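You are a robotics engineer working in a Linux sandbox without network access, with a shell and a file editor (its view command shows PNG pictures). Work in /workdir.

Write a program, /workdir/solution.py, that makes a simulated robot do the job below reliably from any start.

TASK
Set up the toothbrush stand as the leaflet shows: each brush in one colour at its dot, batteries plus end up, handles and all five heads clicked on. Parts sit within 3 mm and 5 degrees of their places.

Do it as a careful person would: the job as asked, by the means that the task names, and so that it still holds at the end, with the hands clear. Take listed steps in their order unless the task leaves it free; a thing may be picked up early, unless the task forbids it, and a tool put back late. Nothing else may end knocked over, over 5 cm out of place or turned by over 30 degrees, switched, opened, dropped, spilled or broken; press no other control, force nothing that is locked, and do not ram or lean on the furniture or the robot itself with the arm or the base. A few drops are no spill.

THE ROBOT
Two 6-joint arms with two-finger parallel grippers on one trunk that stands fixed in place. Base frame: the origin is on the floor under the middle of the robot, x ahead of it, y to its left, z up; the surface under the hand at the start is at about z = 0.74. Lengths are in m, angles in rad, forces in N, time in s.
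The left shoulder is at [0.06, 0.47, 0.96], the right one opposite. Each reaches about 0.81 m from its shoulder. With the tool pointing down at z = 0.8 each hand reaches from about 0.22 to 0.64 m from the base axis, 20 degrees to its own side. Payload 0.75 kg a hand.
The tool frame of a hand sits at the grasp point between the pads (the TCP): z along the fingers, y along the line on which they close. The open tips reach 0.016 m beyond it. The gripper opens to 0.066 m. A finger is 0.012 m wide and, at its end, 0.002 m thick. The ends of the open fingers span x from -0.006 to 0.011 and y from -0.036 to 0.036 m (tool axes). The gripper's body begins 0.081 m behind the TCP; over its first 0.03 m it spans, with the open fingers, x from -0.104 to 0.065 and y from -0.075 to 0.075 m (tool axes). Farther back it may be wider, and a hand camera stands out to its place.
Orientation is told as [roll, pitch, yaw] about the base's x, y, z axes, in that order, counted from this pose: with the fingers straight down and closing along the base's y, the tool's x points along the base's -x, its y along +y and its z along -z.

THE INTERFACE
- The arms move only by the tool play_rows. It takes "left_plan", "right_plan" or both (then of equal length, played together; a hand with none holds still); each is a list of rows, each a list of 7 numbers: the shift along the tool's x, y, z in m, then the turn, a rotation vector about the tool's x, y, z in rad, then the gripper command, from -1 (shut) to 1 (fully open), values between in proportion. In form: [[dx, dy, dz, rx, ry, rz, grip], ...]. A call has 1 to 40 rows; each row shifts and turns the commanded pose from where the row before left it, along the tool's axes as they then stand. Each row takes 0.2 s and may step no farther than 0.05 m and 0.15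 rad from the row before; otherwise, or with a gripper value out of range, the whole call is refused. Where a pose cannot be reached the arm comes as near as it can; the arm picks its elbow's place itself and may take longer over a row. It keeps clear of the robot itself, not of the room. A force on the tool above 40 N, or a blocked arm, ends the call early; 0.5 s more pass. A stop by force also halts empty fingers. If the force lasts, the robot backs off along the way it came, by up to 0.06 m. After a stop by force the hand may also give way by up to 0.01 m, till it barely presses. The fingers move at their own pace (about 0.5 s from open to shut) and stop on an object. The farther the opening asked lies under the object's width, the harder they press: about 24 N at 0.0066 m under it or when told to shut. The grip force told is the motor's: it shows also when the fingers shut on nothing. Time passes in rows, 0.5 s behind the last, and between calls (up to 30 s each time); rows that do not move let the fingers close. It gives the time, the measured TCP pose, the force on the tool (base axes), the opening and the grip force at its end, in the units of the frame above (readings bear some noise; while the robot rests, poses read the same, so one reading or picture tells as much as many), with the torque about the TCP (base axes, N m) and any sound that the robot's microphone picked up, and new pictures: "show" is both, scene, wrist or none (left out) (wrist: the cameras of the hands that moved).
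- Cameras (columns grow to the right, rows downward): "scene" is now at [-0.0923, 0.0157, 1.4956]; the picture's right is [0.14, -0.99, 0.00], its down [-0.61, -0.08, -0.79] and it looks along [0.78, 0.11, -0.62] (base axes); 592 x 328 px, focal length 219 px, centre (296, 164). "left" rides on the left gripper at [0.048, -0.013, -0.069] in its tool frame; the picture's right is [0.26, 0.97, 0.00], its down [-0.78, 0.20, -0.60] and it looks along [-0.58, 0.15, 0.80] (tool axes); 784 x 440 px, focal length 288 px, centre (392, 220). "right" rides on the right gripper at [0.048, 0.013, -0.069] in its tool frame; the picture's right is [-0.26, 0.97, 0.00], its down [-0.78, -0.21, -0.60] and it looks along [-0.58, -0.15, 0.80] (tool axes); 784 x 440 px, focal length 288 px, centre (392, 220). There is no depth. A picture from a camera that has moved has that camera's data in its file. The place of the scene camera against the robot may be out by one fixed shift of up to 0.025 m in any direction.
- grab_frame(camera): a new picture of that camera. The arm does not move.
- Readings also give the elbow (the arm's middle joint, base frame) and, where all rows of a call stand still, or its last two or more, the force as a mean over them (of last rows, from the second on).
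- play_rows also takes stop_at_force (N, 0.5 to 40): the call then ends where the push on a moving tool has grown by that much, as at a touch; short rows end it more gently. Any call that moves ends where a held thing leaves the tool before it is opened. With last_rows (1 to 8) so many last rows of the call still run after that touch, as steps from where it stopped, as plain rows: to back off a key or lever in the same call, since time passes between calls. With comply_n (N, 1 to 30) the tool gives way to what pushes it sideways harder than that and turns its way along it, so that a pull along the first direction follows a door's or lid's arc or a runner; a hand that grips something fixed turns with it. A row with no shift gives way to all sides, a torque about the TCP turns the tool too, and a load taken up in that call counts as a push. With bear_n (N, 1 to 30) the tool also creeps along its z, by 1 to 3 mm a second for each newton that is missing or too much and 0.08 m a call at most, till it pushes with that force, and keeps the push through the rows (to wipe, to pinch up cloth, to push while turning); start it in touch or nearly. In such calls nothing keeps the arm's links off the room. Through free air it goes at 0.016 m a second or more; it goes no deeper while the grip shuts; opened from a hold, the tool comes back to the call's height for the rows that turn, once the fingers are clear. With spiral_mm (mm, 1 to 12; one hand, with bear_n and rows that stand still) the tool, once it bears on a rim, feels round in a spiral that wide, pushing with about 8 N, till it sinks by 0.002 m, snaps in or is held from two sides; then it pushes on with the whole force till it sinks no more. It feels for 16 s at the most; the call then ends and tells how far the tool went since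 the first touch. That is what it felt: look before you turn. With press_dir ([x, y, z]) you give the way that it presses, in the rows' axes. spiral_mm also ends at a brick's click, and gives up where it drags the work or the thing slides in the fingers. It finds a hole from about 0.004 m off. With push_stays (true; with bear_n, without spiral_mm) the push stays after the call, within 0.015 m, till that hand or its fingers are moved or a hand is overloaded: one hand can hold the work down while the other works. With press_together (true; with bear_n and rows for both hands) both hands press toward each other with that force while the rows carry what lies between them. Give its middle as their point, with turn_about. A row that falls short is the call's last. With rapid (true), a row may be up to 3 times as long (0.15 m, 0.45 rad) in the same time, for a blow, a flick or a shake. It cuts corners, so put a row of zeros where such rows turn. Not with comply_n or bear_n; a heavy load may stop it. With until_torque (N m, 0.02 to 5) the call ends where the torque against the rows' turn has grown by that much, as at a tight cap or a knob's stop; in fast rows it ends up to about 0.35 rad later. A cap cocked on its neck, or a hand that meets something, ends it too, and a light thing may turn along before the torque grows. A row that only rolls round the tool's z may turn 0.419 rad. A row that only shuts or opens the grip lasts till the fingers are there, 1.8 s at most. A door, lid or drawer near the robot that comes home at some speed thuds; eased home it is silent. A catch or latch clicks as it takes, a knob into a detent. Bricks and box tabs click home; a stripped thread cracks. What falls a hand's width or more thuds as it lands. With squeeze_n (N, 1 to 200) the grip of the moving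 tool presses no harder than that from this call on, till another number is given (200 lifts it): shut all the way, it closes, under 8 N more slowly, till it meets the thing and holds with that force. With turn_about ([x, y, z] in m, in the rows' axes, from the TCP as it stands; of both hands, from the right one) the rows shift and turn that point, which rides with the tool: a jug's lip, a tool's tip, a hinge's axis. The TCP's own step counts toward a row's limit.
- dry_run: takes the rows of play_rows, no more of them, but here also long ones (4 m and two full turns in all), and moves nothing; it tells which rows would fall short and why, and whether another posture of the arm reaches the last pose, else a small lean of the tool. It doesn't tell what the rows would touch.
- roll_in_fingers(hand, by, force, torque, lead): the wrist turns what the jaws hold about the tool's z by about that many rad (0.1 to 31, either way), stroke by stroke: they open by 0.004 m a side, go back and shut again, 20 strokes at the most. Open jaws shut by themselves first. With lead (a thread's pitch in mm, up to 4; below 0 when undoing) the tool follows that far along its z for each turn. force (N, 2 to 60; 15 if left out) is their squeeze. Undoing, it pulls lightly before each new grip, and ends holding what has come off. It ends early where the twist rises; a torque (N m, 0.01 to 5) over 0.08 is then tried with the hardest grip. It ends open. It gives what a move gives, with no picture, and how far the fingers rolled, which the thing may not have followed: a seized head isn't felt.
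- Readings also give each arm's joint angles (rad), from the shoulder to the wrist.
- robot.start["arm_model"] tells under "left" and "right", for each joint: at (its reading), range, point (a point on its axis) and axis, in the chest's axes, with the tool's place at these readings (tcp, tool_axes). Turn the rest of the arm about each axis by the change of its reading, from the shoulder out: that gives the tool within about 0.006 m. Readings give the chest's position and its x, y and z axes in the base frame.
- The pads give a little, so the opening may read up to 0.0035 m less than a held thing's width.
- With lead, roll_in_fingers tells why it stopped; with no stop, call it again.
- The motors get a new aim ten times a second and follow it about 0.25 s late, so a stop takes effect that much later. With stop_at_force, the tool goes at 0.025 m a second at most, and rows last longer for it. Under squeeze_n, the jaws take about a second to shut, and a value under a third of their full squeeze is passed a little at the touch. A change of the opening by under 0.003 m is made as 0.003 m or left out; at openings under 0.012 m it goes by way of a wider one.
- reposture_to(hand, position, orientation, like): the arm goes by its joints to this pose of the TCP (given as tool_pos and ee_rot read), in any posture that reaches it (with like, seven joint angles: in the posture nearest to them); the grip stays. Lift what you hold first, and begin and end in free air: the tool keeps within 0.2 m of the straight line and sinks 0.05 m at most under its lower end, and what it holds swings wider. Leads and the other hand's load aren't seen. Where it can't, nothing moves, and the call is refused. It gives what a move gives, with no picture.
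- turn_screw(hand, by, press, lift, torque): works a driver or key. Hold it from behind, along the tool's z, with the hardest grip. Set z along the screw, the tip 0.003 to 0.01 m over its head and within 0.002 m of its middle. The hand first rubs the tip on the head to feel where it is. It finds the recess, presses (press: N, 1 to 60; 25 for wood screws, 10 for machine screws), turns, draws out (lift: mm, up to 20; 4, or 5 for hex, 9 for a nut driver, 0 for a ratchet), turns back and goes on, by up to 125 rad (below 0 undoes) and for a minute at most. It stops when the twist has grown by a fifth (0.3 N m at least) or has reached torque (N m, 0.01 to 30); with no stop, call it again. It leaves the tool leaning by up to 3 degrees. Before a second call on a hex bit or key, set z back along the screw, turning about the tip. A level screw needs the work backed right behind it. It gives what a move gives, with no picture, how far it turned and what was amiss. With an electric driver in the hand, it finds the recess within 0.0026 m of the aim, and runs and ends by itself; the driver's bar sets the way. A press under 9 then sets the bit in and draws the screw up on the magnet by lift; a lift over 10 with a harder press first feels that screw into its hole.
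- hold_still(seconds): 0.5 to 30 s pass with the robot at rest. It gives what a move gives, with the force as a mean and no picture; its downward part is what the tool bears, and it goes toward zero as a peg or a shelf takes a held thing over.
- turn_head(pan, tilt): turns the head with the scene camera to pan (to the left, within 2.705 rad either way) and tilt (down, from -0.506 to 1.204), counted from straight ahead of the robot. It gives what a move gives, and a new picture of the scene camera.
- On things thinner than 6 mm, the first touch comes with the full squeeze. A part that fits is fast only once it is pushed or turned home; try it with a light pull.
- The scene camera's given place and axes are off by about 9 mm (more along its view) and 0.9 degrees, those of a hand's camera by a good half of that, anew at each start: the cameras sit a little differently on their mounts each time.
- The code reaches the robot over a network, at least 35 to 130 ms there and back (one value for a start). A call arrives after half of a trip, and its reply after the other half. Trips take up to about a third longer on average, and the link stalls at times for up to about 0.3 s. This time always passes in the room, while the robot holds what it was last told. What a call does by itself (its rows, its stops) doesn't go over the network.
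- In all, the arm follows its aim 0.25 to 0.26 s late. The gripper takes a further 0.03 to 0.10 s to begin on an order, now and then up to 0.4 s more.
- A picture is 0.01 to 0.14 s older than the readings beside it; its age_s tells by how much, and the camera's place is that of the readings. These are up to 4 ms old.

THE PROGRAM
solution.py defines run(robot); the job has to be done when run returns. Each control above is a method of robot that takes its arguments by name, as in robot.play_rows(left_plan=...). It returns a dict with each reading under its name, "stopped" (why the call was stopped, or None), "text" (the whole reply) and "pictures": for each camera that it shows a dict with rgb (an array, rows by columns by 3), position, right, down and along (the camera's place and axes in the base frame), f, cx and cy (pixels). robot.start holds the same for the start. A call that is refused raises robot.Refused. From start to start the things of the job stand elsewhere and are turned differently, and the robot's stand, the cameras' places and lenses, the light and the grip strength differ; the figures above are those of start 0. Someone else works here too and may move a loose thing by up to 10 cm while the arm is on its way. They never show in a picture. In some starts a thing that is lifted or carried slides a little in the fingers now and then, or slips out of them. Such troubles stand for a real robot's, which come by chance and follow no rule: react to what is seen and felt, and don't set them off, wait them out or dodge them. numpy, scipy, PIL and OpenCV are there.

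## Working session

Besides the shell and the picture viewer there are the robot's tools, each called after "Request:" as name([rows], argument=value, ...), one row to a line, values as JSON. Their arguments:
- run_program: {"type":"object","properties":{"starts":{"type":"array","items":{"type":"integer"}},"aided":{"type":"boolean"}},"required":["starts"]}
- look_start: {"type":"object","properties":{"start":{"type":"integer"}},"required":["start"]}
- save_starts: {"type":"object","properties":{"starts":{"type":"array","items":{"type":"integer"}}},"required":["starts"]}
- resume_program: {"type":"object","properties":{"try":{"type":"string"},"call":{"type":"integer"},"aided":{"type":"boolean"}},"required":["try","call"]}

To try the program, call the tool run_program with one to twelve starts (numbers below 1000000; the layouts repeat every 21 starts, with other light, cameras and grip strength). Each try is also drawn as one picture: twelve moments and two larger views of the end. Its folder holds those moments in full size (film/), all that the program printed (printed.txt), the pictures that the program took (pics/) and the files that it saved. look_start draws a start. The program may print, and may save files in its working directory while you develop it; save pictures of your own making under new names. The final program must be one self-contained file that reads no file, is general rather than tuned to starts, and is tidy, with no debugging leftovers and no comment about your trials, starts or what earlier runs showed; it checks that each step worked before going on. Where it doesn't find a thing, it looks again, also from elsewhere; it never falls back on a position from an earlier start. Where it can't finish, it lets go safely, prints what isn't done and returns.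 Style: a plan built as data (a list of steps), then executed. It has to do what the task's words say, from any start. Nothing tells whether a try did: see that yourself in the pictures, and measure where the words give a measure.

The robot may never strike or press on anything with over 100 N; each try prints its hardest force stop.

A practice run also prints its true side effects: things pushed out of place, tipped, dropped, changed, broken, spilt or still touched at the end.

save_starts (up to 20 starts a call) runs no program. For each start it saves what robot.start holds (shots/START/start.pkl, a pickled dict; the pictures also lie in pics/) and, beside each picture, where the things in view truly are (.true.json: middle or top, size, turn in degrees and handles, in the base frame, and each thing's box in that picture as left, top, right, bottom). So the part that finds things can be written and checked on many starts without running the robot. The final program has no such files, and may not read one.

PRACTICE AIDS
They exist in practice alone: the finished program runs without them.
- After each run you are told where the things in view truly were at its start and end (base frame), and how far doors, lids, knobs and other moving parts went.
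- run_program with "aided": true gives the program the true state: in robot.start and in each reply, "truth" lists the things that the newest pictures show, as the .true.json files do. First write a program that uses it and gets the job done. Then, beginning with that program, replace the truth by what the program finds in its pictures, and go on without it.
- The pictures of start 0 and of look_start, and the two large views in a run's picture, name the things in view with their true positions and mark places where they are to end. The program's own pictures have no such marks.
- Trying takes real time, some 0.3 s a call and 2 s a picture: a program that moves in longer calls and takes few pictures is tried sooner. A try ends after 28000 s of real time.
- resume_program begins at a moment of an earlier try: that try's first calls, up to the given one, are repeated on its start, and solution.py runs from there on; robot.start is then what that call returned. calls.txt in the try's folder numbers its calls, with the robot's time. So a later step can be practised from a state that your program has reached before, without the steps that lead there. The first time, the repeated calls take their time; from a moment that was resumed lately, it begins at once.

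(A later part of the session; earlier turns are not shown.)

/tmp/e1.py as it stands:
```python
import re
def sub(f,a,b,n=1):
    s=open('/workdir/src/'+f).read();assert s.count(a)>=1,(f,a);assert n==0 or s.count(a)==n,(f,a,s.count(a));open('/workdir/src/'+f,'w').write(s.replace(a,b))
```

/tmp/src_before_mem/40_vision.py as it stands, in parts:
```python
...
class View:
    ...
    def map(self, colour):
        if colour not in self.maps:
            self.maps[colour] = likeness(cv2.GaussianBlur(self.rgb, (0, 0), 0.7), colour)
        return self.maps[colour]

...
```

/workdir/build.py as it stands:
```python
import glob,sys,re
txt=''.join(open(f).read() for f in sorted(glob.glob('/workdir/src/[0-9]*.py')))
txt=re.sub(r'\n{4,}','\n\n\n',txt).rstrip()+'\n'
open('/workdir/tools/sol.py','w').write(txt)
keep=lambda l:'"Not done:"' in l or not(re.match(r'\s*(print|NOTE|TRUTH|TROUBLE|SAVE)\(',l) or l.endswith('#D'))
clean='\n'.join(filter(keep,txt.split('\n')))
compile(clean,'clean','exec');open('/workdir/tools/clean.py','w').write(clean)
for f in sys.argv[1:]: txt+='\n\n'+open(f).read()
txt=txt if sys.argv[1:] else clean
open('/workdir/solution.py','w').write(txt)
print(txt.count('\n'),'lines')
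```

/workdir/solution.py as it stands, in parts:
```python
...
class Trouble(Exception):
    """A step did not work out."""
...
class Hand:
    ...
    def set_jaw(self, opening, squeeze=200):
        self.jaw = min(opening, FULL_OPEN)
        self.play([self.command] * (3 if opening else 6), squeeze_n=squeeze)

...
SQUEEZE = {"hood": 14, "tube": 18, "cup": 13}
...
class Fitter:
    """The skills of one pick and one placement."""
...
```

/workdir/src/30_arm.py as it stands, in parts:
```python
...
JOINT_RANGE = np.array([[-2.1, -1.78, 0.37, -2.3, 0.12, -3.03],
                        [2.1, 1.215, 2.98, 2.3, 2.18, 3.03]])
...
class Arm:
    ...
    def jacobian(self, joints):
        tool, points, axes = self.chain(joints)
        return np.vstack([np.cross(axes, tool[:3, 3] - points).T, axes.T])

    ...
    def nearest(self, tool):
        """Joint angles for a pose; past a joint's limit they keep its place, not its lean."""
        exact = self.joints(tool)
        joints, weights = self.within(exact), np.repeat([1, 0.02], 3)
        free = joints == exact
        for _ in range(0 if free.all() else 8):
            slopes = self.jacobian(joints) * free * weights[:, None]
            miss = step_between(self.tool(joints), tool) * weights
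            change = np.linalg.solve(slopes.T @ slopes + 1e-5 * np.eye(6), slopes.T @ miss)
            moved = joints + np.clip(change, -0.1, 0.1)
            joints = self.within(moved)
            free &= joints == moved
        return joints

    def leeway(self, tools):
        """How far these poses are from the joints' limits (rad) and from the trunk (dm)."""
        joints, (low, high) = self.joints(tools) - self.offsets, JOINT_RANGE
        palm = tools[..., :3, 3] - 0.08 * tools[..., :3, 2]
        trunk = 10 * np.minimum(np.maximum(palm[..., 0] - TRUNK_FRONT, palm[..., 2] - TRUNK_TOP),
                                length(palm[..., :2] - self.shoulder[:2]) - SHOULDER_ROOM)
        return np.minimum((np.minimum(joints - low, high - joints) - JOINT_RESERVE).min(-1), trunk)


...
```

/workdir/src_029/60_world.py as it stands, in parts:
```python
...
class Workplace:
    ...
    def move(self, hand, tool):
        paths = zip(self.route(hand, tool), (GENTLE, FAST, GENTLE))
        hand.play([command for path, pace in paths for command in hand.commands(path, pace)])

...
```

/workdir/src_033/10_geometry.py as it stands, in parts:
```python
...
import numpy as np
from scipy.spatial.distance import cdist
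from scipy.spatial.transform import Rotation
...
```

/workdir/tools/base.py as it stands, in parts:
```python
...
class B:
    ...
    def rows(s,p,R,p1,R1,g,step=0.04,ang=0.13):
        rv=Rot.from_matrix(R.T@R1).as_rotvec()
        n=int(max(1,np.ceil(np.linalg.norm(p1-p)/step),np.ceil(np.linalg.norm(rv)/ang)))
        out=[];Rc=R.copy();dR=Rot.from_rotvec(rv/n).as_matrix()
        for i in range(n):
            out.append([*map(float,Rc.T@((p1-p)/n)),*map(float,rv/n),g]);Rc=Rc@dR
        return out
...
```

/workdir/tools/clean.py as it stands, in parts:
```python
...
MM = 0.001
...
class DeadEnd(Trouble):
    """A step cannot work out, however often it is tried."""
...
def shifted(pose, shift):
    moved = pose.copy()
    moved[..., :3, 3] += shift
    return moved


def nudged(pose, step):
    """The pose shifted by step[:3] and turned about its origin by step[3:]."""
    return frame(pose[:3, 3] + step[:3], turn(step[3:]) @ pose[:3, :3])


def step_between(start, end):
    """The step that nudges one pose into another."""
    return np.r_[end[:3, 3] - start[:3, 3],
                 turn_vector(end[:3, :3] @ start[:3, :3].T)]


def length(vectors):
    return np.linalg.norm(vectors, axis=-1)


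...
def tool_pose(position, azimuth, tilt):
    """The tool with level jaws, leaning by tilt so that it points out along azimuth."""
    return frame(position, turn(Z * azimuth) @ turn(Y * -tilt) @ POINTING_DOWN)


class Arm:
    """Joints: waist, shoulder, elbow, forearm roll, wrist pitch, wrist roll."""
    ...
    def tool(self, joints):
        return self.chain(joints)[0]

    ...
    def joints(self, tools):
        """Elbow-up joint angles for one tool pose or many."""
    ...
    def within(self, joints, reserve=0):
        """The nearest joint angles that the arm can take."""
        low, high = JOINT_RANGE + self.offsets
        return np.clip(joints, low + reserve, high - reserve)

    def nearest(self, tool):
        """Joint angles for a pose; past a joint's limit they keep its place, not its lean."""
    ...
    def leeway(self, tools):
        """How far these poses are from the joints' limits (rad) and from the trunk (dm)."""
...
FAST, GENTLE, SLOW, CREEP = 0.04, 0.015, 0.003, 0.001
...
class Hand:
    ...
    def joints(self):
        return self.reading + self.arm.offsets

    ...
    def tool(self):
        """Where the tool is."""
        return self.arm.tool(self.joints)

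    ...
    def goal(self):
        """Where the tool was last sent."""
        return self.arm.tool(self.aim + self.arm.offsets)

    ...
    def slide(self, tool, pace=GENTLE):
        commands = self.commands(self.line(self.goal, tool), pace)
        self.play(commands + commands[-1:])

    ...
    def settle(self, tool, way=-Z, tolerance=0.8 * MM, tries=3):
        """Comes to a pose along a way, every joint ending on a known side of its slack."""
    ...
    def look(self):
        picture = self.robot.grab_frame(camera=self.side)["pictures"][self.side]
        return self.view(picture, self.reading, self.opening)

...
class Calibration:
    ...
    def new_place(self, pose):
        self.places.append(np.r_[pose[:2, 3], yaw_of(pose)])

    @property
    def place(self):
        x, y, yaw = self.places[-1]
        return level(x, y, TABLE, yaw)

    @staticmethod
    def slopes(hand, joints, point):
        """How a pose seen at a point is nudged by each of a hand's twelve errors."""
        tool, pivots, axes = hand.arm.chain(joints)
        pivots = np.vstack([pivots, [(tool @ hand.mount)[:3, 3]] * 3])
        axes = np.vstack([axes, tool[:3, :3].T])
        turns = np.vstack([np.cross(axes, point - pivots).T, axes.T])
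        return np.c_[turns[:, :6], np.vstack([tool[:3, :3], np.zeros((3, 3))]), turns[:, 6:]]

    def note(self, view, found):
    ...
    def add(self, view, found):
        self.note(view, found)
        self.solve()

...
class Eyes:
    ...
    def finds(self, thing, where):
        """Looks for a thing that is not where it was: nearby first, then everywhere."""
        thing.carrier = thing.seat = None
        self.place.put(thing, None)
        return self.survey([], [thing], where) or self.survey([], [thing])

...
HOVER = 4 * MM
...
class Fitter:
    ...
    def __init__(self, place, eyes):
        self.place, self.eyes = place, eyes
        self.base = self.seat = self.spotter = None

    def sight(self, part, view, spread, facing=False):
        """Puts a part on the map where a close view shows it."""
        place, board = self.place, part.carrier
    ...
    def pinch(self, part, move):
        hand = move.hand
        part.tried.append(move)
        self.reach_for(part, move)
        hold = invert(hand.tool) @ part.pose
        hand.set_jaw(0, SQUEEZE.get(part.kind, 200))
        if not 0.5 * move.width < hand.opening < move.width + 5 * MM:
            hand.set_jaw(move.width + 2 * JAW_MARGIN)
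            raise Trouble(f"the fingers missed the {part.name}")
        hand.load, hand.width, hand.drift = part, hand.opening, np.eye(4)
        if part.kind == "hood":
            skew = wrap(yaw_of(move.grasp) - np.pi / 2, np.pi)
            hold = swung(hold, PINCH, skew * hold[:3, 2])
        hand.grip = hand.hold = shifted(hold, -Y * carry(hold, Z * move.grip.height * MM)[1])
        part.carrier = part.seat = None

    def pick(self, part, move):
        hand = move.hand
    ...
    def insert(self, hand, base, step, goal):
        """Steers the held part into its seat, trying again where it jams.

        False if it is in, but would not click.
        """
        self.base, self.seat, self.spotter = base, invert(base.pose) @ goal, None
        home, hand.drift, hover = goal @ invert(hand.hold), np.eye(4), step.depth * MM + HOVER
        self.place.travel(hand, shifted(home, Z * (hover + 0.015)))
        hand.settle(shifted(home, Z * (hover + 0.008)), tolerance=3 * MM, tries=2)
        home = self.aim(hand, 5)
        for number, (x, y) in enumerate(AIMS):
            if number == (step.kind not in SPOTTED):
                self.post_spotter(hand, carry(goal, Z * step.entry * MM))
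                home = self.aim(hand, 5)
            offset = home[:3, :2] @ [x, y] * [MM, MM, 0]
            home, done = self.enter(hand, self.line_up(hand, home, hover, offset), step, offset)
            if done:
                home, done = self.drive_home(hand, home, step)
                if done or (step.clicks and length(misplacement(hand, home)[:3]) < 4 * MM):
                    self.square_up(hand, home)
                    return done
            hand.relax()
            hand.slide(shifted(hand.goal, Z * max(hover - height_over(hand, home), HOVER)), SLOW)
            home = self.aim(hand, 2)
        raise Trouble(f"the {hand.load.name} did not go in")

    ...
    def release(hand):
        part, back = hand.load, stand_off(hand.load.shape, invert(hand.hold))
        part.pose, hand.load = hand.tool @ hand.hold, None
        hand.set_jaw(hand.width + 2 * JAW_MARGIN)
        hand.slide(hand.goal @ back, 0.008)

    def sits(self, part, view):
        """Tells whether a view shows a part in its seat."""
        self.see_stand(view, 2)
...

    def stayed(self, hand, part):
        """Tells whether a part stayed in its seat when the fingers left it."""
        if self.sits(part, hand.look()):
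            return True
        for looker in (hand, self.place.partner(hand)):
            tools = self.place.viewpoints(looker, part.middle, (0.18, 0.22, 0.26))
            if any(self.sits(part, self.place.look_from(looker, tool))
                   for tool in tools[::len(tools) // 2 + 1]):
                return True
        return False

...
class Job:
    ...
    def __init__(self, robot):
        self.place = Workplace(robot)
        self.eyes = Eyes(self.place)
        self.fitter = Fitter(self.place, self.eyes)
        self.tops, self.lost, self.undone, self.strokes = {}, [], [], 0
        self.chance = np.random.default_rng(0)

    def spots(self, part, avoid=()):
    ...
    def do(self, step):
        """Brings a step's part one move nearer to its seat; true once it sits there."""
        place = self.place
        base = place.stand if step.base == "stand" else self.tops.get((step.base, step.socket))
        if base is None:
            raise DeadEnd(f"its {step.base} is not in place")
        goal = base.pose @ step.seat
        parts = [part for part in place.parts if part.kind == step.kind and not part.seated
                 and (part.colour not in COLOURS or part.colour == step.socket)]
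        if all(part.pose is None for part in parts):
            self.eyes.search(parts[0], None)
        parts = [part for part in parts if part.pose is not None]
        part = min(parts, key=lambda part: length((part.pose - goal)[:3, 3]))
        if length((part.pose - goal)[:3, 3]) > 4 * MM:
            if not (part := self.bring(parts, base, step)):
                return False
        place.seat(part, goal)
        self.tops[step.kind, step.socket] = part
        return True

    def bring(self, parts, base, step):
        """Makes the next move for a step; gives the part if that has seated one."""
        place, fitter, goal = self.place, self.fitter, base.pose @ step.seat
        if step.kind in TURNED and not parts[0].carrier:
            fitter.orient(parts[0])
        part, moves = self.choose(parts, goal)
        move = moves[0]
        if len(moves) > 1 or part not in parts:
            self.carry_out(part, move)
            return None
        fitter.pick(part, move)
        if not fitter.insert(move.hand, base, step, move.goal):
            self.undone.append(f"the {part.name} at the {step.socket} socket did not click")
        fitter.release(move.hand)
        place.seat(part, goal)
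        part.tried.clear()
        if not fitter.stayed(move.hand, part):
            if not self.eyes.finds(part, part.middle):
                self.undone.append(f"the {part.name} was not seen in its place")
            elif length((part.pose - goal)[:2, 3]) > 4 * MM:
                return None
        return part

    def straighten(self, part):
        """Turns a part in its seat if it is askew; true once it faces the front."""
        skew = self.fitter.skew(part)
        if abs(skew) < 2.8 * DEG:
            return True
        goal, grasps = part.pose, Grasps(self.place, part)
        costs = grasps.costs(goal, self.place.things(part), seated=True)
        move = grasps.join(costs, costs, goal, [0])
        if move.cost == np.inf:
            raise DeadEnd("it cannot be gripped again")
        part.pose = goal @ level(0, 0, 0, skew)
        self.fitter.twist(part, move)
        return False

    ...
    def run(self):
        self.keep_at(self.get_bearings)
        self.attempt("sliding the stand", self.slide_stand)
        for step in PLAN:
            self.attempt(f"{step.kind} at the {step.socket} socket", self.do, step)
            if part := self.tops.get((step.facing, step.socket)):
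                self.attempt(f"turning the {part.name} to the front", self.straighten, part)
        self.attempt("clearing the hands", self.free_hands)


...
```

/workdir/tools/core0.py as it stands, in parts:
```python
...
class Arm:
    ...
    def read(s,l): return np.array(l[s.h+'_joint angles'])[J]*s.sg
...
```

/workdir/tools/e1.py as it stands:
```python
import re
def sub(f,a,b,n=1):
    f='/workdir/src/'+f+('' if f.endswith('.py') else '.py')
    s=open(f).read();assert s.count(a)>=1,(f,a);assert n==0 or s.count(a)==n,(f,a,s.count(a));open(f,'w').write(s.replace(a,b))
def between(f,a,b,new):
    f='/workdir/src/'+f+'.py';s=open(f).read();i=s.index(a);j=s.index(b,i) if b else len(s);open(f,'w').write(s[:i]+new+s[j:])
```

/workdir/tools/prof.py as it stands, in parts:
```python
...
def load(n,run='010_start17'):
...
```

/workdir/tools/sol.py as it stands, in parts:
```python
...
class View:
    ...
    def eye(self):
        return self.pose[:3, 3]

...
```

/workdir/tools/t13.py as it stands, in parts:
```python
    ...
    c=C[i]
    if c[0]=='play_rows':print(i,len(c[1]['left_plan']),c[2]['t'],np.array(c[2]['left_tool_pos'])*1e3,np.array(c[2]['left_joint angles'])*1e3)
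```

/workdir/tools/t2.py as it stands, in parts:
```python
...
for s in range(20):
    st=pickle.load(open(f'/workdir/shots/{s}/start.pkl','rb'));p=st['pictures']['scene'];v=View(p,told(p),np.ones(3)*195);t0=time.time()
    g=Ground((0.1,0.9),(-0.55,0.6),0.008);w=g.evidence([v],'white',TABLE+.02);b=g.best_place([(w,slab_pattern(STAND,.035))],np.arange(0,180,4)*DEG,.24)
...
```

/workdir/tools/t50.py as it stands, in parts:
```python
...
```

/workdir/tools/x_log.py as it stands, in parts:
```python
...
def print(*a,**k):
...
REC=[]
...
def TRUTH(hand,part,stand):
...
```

```bash
cd /workdir && grep -n -A3 "def seated" src/*.py; cat > /tmp/ed.py <<'EOF'
exec(open('/workdir/tools/e1.py').read())
sub('80_work','''        self.base = self.seat = self.spotter = None

''','''        self.base = self.seat = self.spotter = None
        self.clear_height = 0

''')
sub('80_work','''        part.carrier = part.seat = None

    def pick(''','''        part.carrier, part.seat, self.clear_height = None, None, 0

    def pick(''')
between('80_work','''    @staticmethod
    def rises(hand):''','''    @staticmethod
    def feel_load''','''    def rises(self, hand):
        """Lifts a hand's load clear of any seat that it is in; false if it is fast there."""
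        start = hand.tool[2, 3]
        with contextlib.suppress(Stopped):
            hand.slide(shifted(hand.goal, Z * 0.022), SLOW)
        if hand.tool[2, 3] - start < 0.006 and hand.goal[2, 3] - start > 0.012:
            return False
        with contextlib.suppress(Stopped):
            hand.slide(shifted(hand.goal, Z * max(self.clear_height - hand.goal[2, 3], 0)), SLOW)
        return True

''')
sub('80_work','''        hand.settle(shifted(home, Z * (hover + 0.008)), tolerance=3 * MM, tries=2)
''','''        self.clear_height = home[2, 3] + hover + HOVER
        hand.settle(shifted(home, Z * (hover + 0.008)), tolerance=3 * MM, tries=2)
''')
sub('80_work','''        if self.sits(part, hand.look()):
            return True
        print("DOUBT")''','''        if not hand.parked and self.sits(part, hand.look()):
            return True
        print("DOUBT")''')
sub('90_job','''        self.chance = np.random.default_rng(0)
''','''        self.shaken, self.chance = set(), np.random.default_rng(0)
''')
sub('90_job','''        if base is None:
            raise DeadEnd(f"its {step.base} is not in place")
''','''        if base in self.shaken - {place.stand}:
            self.shaken.remove(base)
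            self.confirm(place.hands[0], base)
        if base is None or not (base is place.stand or base.seated):
            raise DeadEnd(f"its {step.base} is not in place")
''')
between('90_job','''        if not fitter.insert(move.hand, base, step, move.goal):''','''    def straighten(''','''        self.shaken.add(base)
        home = fitter.insert(move.hand, base, step, move.goal)
        if not home:
            self.undone.append(f"the {part.name} at the {step.socket} socket did not click")
        fitter.release(move.hand)
        self.shaken.remove(base)
        place.seat(part, goal)
        part.tried.clear()
        TRUTH(move.hand, part, place.stand)
        fast = home and step.clicks and base is place.stand
        return part if fast or self.confirm(move.hand, part) else None

    def confirm(self, hand, part):
        """Looks whether a part is still in its seat; false if it is found elsewhere."""
        seat = part.pose
        if not self.fitter.stayed(hand, part):
            if not self.eyes.finds(part, part.middle):
                self.undone.append(f"the {part.name} was not seen in its place")
            elif length((part.pose - seat)[:2, 3]) > 4 * MM:
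                return False
        self.place.seat(part, seat)
        return True

''')
sub('90_job','''            if part := self.tops.get((step.facing, step.socket)):
''','''            if (part := self.tops.get((step.facing, step.socket))) and part.seated:
''')
EOF
python /tmp/ed.py && python build.py tools/x_log.py && awk 'length>100' tools/clean.py; grep -n -B1 -A12 "^class Thing" src/*.py; cat tools/x_log.py
cat > tools/t51.py <<'EOF'
import sys,time,numpy as np
sys.path.insert(0,'/workdir/tools'); import sol as S
rng=np.random.default_rng(1); arm=S.Arm('right'); rows=[]
while len(rows)<1500:
    arm.offsets=rng.normal(0,0.04,6)
    T=S.tool_pose((rng.uniform(.25,.8),rng.uniform(-.7,.2),rng.uniform(.76,1.0)),rng.uniform(-2,2.5),rng.uniform(-.2,1.2))
    if not -0.05<arm.leeway(T)<0.15: continue
    E=S.nudged(T,np.r_[rng.normal(0,.003,2),rng.uniform(-.03,.05),rng.normal(0,.04,3)])
    ex=arm.joints(E); old=arm.within(ex)
    if (old==ex).all(): continue
    t=time.time(); new=arm.nearest(E); t=time.time()-t
    a,b=S.step_between(arm.tool(old),E),S.step_between(arm.tool(new),E)
    rows.append((np.argmax(np.abs(old-ex)),S.length(a[:3])*1e3,np.degrees(S.length(a[3:])),S.length(b[:3])*1e3,np.degrees(S.length(b[3:])),np.abs(new-arm.joints(T)).max(),np.abs(old-arm.joints(T)).max(),t*1e3))
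R=np.array(rows)
for j in range(6):
    r=R[R[:,0]==j]
    if len(r): print(j,len(r),'median',np.median(r[:,1:],0).round(2),'p99',np.percentile(r[:,1:],99,axis=0).round(2),'max',r[:,1:].max(0).round(1))
EOF
python tools/t51.py
```

```text
src/20_shapes.py:176:    def seated(self):
src/20_shapes.py-177-        return self.carrier is not None and self.carrier.kind == "stand"
src/20_shapes.py-178-
src/20_shapes.py-179-    @property
2888 lines
src/20_shapes.py-159-@dataclass(eq=False)
src/20_shapes.py:160:class Thing:
src/20_shapes.py-161-    """A thing on the map; one that rides on a board or the stand has a seat on it."""
src/20_shapes.py-162-    name: str
src/20_shapes.py-163-    kind: str
src/20_shapes.py-164-    shape: Shape
src/20_shapes.py-165-    colour: str
src/20_shapes.py-166-    pose: np.ndarray = None
src/20_shapes.py-167-    carrier: "Thing" = None
src/20_shapes.py-168-    seat: np.ndarray = None
src/20_shapes.py-169-    tried: list = field(default_factory=list)
src/20_shapes.py-170-
src/20_shapes.py-171-    def at(self, pose):
src/20_shapes.py-172-        """The same thing in another pose."""
import pickle as _pk, time as _tm, builtins as _b, traceback as _tb
_LOG=open('trace.txt','w');SUM=[]
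def print(*a,**k):
    _b.print(*a,**k,file=_LOG,flush=True);w=str(a[0]).strip() if a else ''
    if w in('AGAIN','DOUBT','NOT HOME','TWIST'):SUM.append(w[0].lower())
    if w in('Not done:','END','CAPPED'):_b.print(*a)
def TROUBLE(t):
    print('TROUBLE',repr(t),len(REC[0].calls));SUM.append(f'<{str(t)[4:44]}>')
    if not isinstance(t,Trouble):print(_tb.format_exc())
class Recorder:
    def __init__(s,robot):
        s._r=robot;s.start=robot.start;s.Refused=robot.Refused;s.calls=[];REC.append(s);s.shot=None
    def __getattr__(s,name):
        def call(**k):
            if len(s.calls)>CAP:raise KeyboardInterrupt
            r=getattr(s._r,name)(**k);q=dict(r,pictures={c:{a:b for a,b in p.items() if a!='rgb'} for c,p in (r.get('pictures') or {}).items()});s.calls.append((name,k,q));s.shot=len(s.calls)-1;return r
        return call
    def save(s,extra=None): _pk.dump((s.start,s.calls,(extra,NOTES)),open('log.pkl','wb'))

NOTES=[];CAP=2200
def NOTE(tag,thing,view,found,step):
    print(f'  [{REC[0].shot}]{tag} {thing.name} m{found.match:.2f}/{found.merit(thing):.2f} n{found.count}',(step[:3]*1e3).round(1),(step[3:]/DEG).round(1))
    NOTES.append((tag,thing.name,REC[0].shot,view.pose,view.tool,view.opening,view.hand.white.copy(),found.pose))
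REC=[]
def told(r,name):
    return [(t['centre'],t['yaw'],t['tilt']) for t in r.get('truth') or [] if name(t['name'])]
def TRUTH(hand,part,stand):
    T=REC[0].calls[REC[0].shot][2].get('truth') or []
    st=[t for t in T if 'stand' in t['name']]
    if not st:return
    S=level(*st[0]['centre'][:2],TABLE,st[0]['yaw']*DEG);want=localise(stand.pose,part.middle)
    c=[t for t in T if part.kind in t['name'] and 'board' not in t['name'] and (part.kind!='battery' or t['name']=='battery')]
    if not c:return
    t=min(c,key=lambda t:length(localise(S,np.array(t['centre']))-want))
    print('TRUE',t['name'],((localise(S,np.array(t['centre']))-want)*1e3).round(1),'yaw',wrap(t['yaw']-st[0]['yaw'],360),'tilt',t['tilt'],'stand',st[0]['centre'][:2],st[0]['yaw'])
def CLOCK():
    t=[c[2].get('t') for c in REC[0].calls[-5:] if c[2].get('t')]
    return f'call {len(REC[0].calls)} t{t[-1] if t else 0:.0f} cpu{_tm.process_time():.0f}'
def SAVE(job,step):
    print('MARK',PLAN.index(step),len(REC[0].calls));SUM.append(f' {PLAN.index(step)}')
_Job=Job
class Job(_Job):
    def run(s):
        try:super().run()
        finally:s.place.robot.save([(t.name,t.pose) for t in s.place.things()])
_run=run
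def run(robot):
    np.set_printoptions(precision=2,suppress=True,linewidth=190)
    try:_run(Recorder(robot))
    except KeyboardInterrupt:print('CAPPED')
    import re
    print('END',CLOCK(),re.sub(r' \d+(?= |$)','',''.join(SUM)))
1 426 median [30.14  2.24  0.1   2.23  0.12  0.12  2.22] p99 [110.64   9.2  134.62  35.77   0.77   0.42   3.29] max [180.3  12.4 228.1  46.8   0.9   0.6   5.5]
2 740 median [46.72  8.03  0.1   2.63  0.15  0.2   2.23] p99 [93.2  14.39 58.71 33.99  0.64  0.36  3.33] max [114.3  16.6 103.   41.2   0.9   0.5  12.7]
3 130 median [8.08 6.6  0.02 1.32 0.19 0.24 2.21] p99 [59.23 44.5   0.65 28.04  5.68  5.68  2.82] max [69.1 47.6  3.4 42.5  6.   6.   3.2]
4 126 median [4.55 1.31 0.02 0.89 0.18 0.19 2.23] p99 [30.    6.77  7.74 15.25  1.86  1.86  4.87] max [50.2 12.7 45.2 24.7  2.2  2.2  5.9]
5 78 median [0.   1.81 0.02 1.42 0.12 0.13 2.22] p99 [0.17 9.06 0.13 6.69 6.03 6.03 3.77] max [ 0.6 10.8  0.1 10.4  6.   6.   4.9]
```

```bash
cd /workdir && grep -n "^from\|^import" src/10_geometry.py; cat > /tmp/ed.py <<'EOF'
exec(open('/workdir/tools/e1.py').read())
between('30_arm','''        exact = self.joints(tool)
        joints, weights''','''    def leeway(''','''        exact, weights = self.joints(tool), np.repeat([1, 0.02], 3)
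        joints = self.within(exact)
        for _ in range(0 if np.all(joints == exact) else 6):
            slopes = np.vstack([self.jacobian(joints) * weights[:, None], 0.003 * np.eye(6)])
            miss = np.r_[step_between(self.tool(joints), tool) * weights, np.zeros(6)]
            bounds = np.clip(JOINT_RANGE + self.offsets - joints, -0.1, 0.1)
            joints = joints + lsq_linear(slopes, miss, tuple(bounds), method="bvls").x
        return joints

''')
sub('10_geometry','from scipy.spatial.distance','from scipy.optimize import lsq_linear\nfrom scipy.spatial.distance')
EOF
python /tmp/ed.py && python build.py tools/x_log.py && grep -n "^from\|^import" src/10_geometry.py && python tools/t51.py && python tools/t50.py | tail -5
```

```text
11:import contextlib
12:import copy
13:import functools
14:import itertools
15:from dataclasses import dataclass, field, replace
17:import cv2
18:import numpy as np
19:from scipy.spatial.distance import cdist
20:from scipy.spatial.transform import Rotation
2886 lines
11:import contextlib
12:import copy
13:import functools
14:import itertools
15:from dataclasses import dataclass, field, replace
17:import cv2
18:import numpy as np
19:from scipy.optimize import lsq_linear
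20:from scipy.spatial.distance import cdist
21:from scipy.spatial.transform import Rotation
1 426 median [30.14  2.24  0.08  1.95  0.1   0.12  2.55] p99 [110.64   9.2   10.01  11.21   0.42   0.42   4.2 ] max [180.3  12.4  35.1  16.9   0.7   0.6   6.4]
2 740 median [46.72  8.03  0.07  1.84  0.13  0.2   2.55] p99 [93.2  14.39  0.31  7.73  0.28  0.36  4.77] max [114.3  16.6   0.5   9.7   0.5   0.5  13.3]
3 130 median [8.08 6.6  0.02 1.32 0.17 0.24 2.45] p99 [59.23 44.5   0.93 26.67  5.68  5.68  3.43] max [69.1 47.6  1.3 42.5  6.   6.   4.9]
4 126 median [4.55 1.31 0.02 0.89 0.18 0.19 2.35] p99 [30.    6.77  0.15  4.58  1.86  1.86  3.41] max [50.2 12.7  0.2  5.1  2.2  2.2  6.2]
5 78 median [0.   1.81 0.02 1.41 0.12 0.13 2.27] p99 [0.17 9.06 0.13 6.69 6.03 6.03 4.68] max [ 0.6 10.8  0.1 10.4  6.   6.   5. ]
0 [0.58 0.54 0.5 ] end error mm [ 0. -0. -0.] deg 0.0
2 [0.42 0.37 0.37] end error mm [-0. -0. -0.] deg 0.7
3 [0.37 0.37 0.37] end error mm [-0. -0. -0.] deg 1.6
4 [0.37 0.37 0.37] end error mm [-0.  -0.1 -0. ] deg 2.6
6 [0.37 0.37 0.37] end error mm [-0.1 -0.1 -0. ] deg 4.6
```

```bash
cd /workdir && ls shots | head -30 | tr '\n' ' '; cat > tools/x_stress.py <<'EOF'
import zlib as _z
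CAP=2600
KINDS=['case','battery','handle','ring','head','hood','tube','cup']
INJ={}
_pick,_enter=Fitter.pick,Fitter.enter
def _p(s,part,move):
    _pick(s,part,move)
    if part.kind in INJ['drop']:
        INJ['drop'].remove(part.kind);h=move.hand
        h.slide(shifted(h.goal,Z*0.02));h.set_jaw(h.width+0.012);h.set_jaw(0,SQUEEZE.get(part.kind,200))
        print('INJECT drop',part.name,len(REC[0].calls));SUM.append('[DROP]')
def _e(s,hand,home,step,offset):
    r=_enter(s,hand,home,step,offset)
    if step.kind in INJ['jam'] and r[1]:
        INJ['jam'].remove(step.kind);print('INJECT jam',step.kind,len(REC[0].calls));SUM.append('[JAM]');raise Trouble('the injected jam')
    return r
Fitter.pick,Fitter.enter=_p,_e
_run2=run
def run(robot):
    key=tuple(np.round(robot.start['left_tool_pos'],3))
    n=min(range(len(KEYS)),key=lambda i:length(np.array(KEYS[i])-np.r_[robot.start['left_tool_pos'],robot.start['right_tool_pos']]))
    INJ['drop']=[KINDS[n%8],KINDS[(n+3+n//8)%8]];INJ['jam']=[['ring','battery','hood','head'][n%4]]
    _b.print(n,INJ);_run2(robot)
EOF
python - <<'EOF'
import pickle,numpy as np
K=[]
for s in range(1,13):
    d=pickle.load(open(f'/workdir/shots/{s}/start.pkl','rb'));K.append([*map(float,d['left_tool_pos']),*map(float,d['right_tool_pos'])])
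K=np.array(K);D=np.linalg.norm(K[:,None]-K[None],axis=2)+np.eye(12);print(D.min())
open('/workdir/tools/x_stress.py','a').write('KEYS='+repr(K.tolist())+'\n')
EOF
python build.py tools/x_log.py tools/x_stress.py && python -c "import ast;ast.parse(open('/workdir/solution.py').read())"; rm -f trace.txt
```

```text
0 1 10 11 12 13 14 15 16 17 18 19 2 3 4 5 6 7 8 9 0.03236803979236303
2912 lines
```

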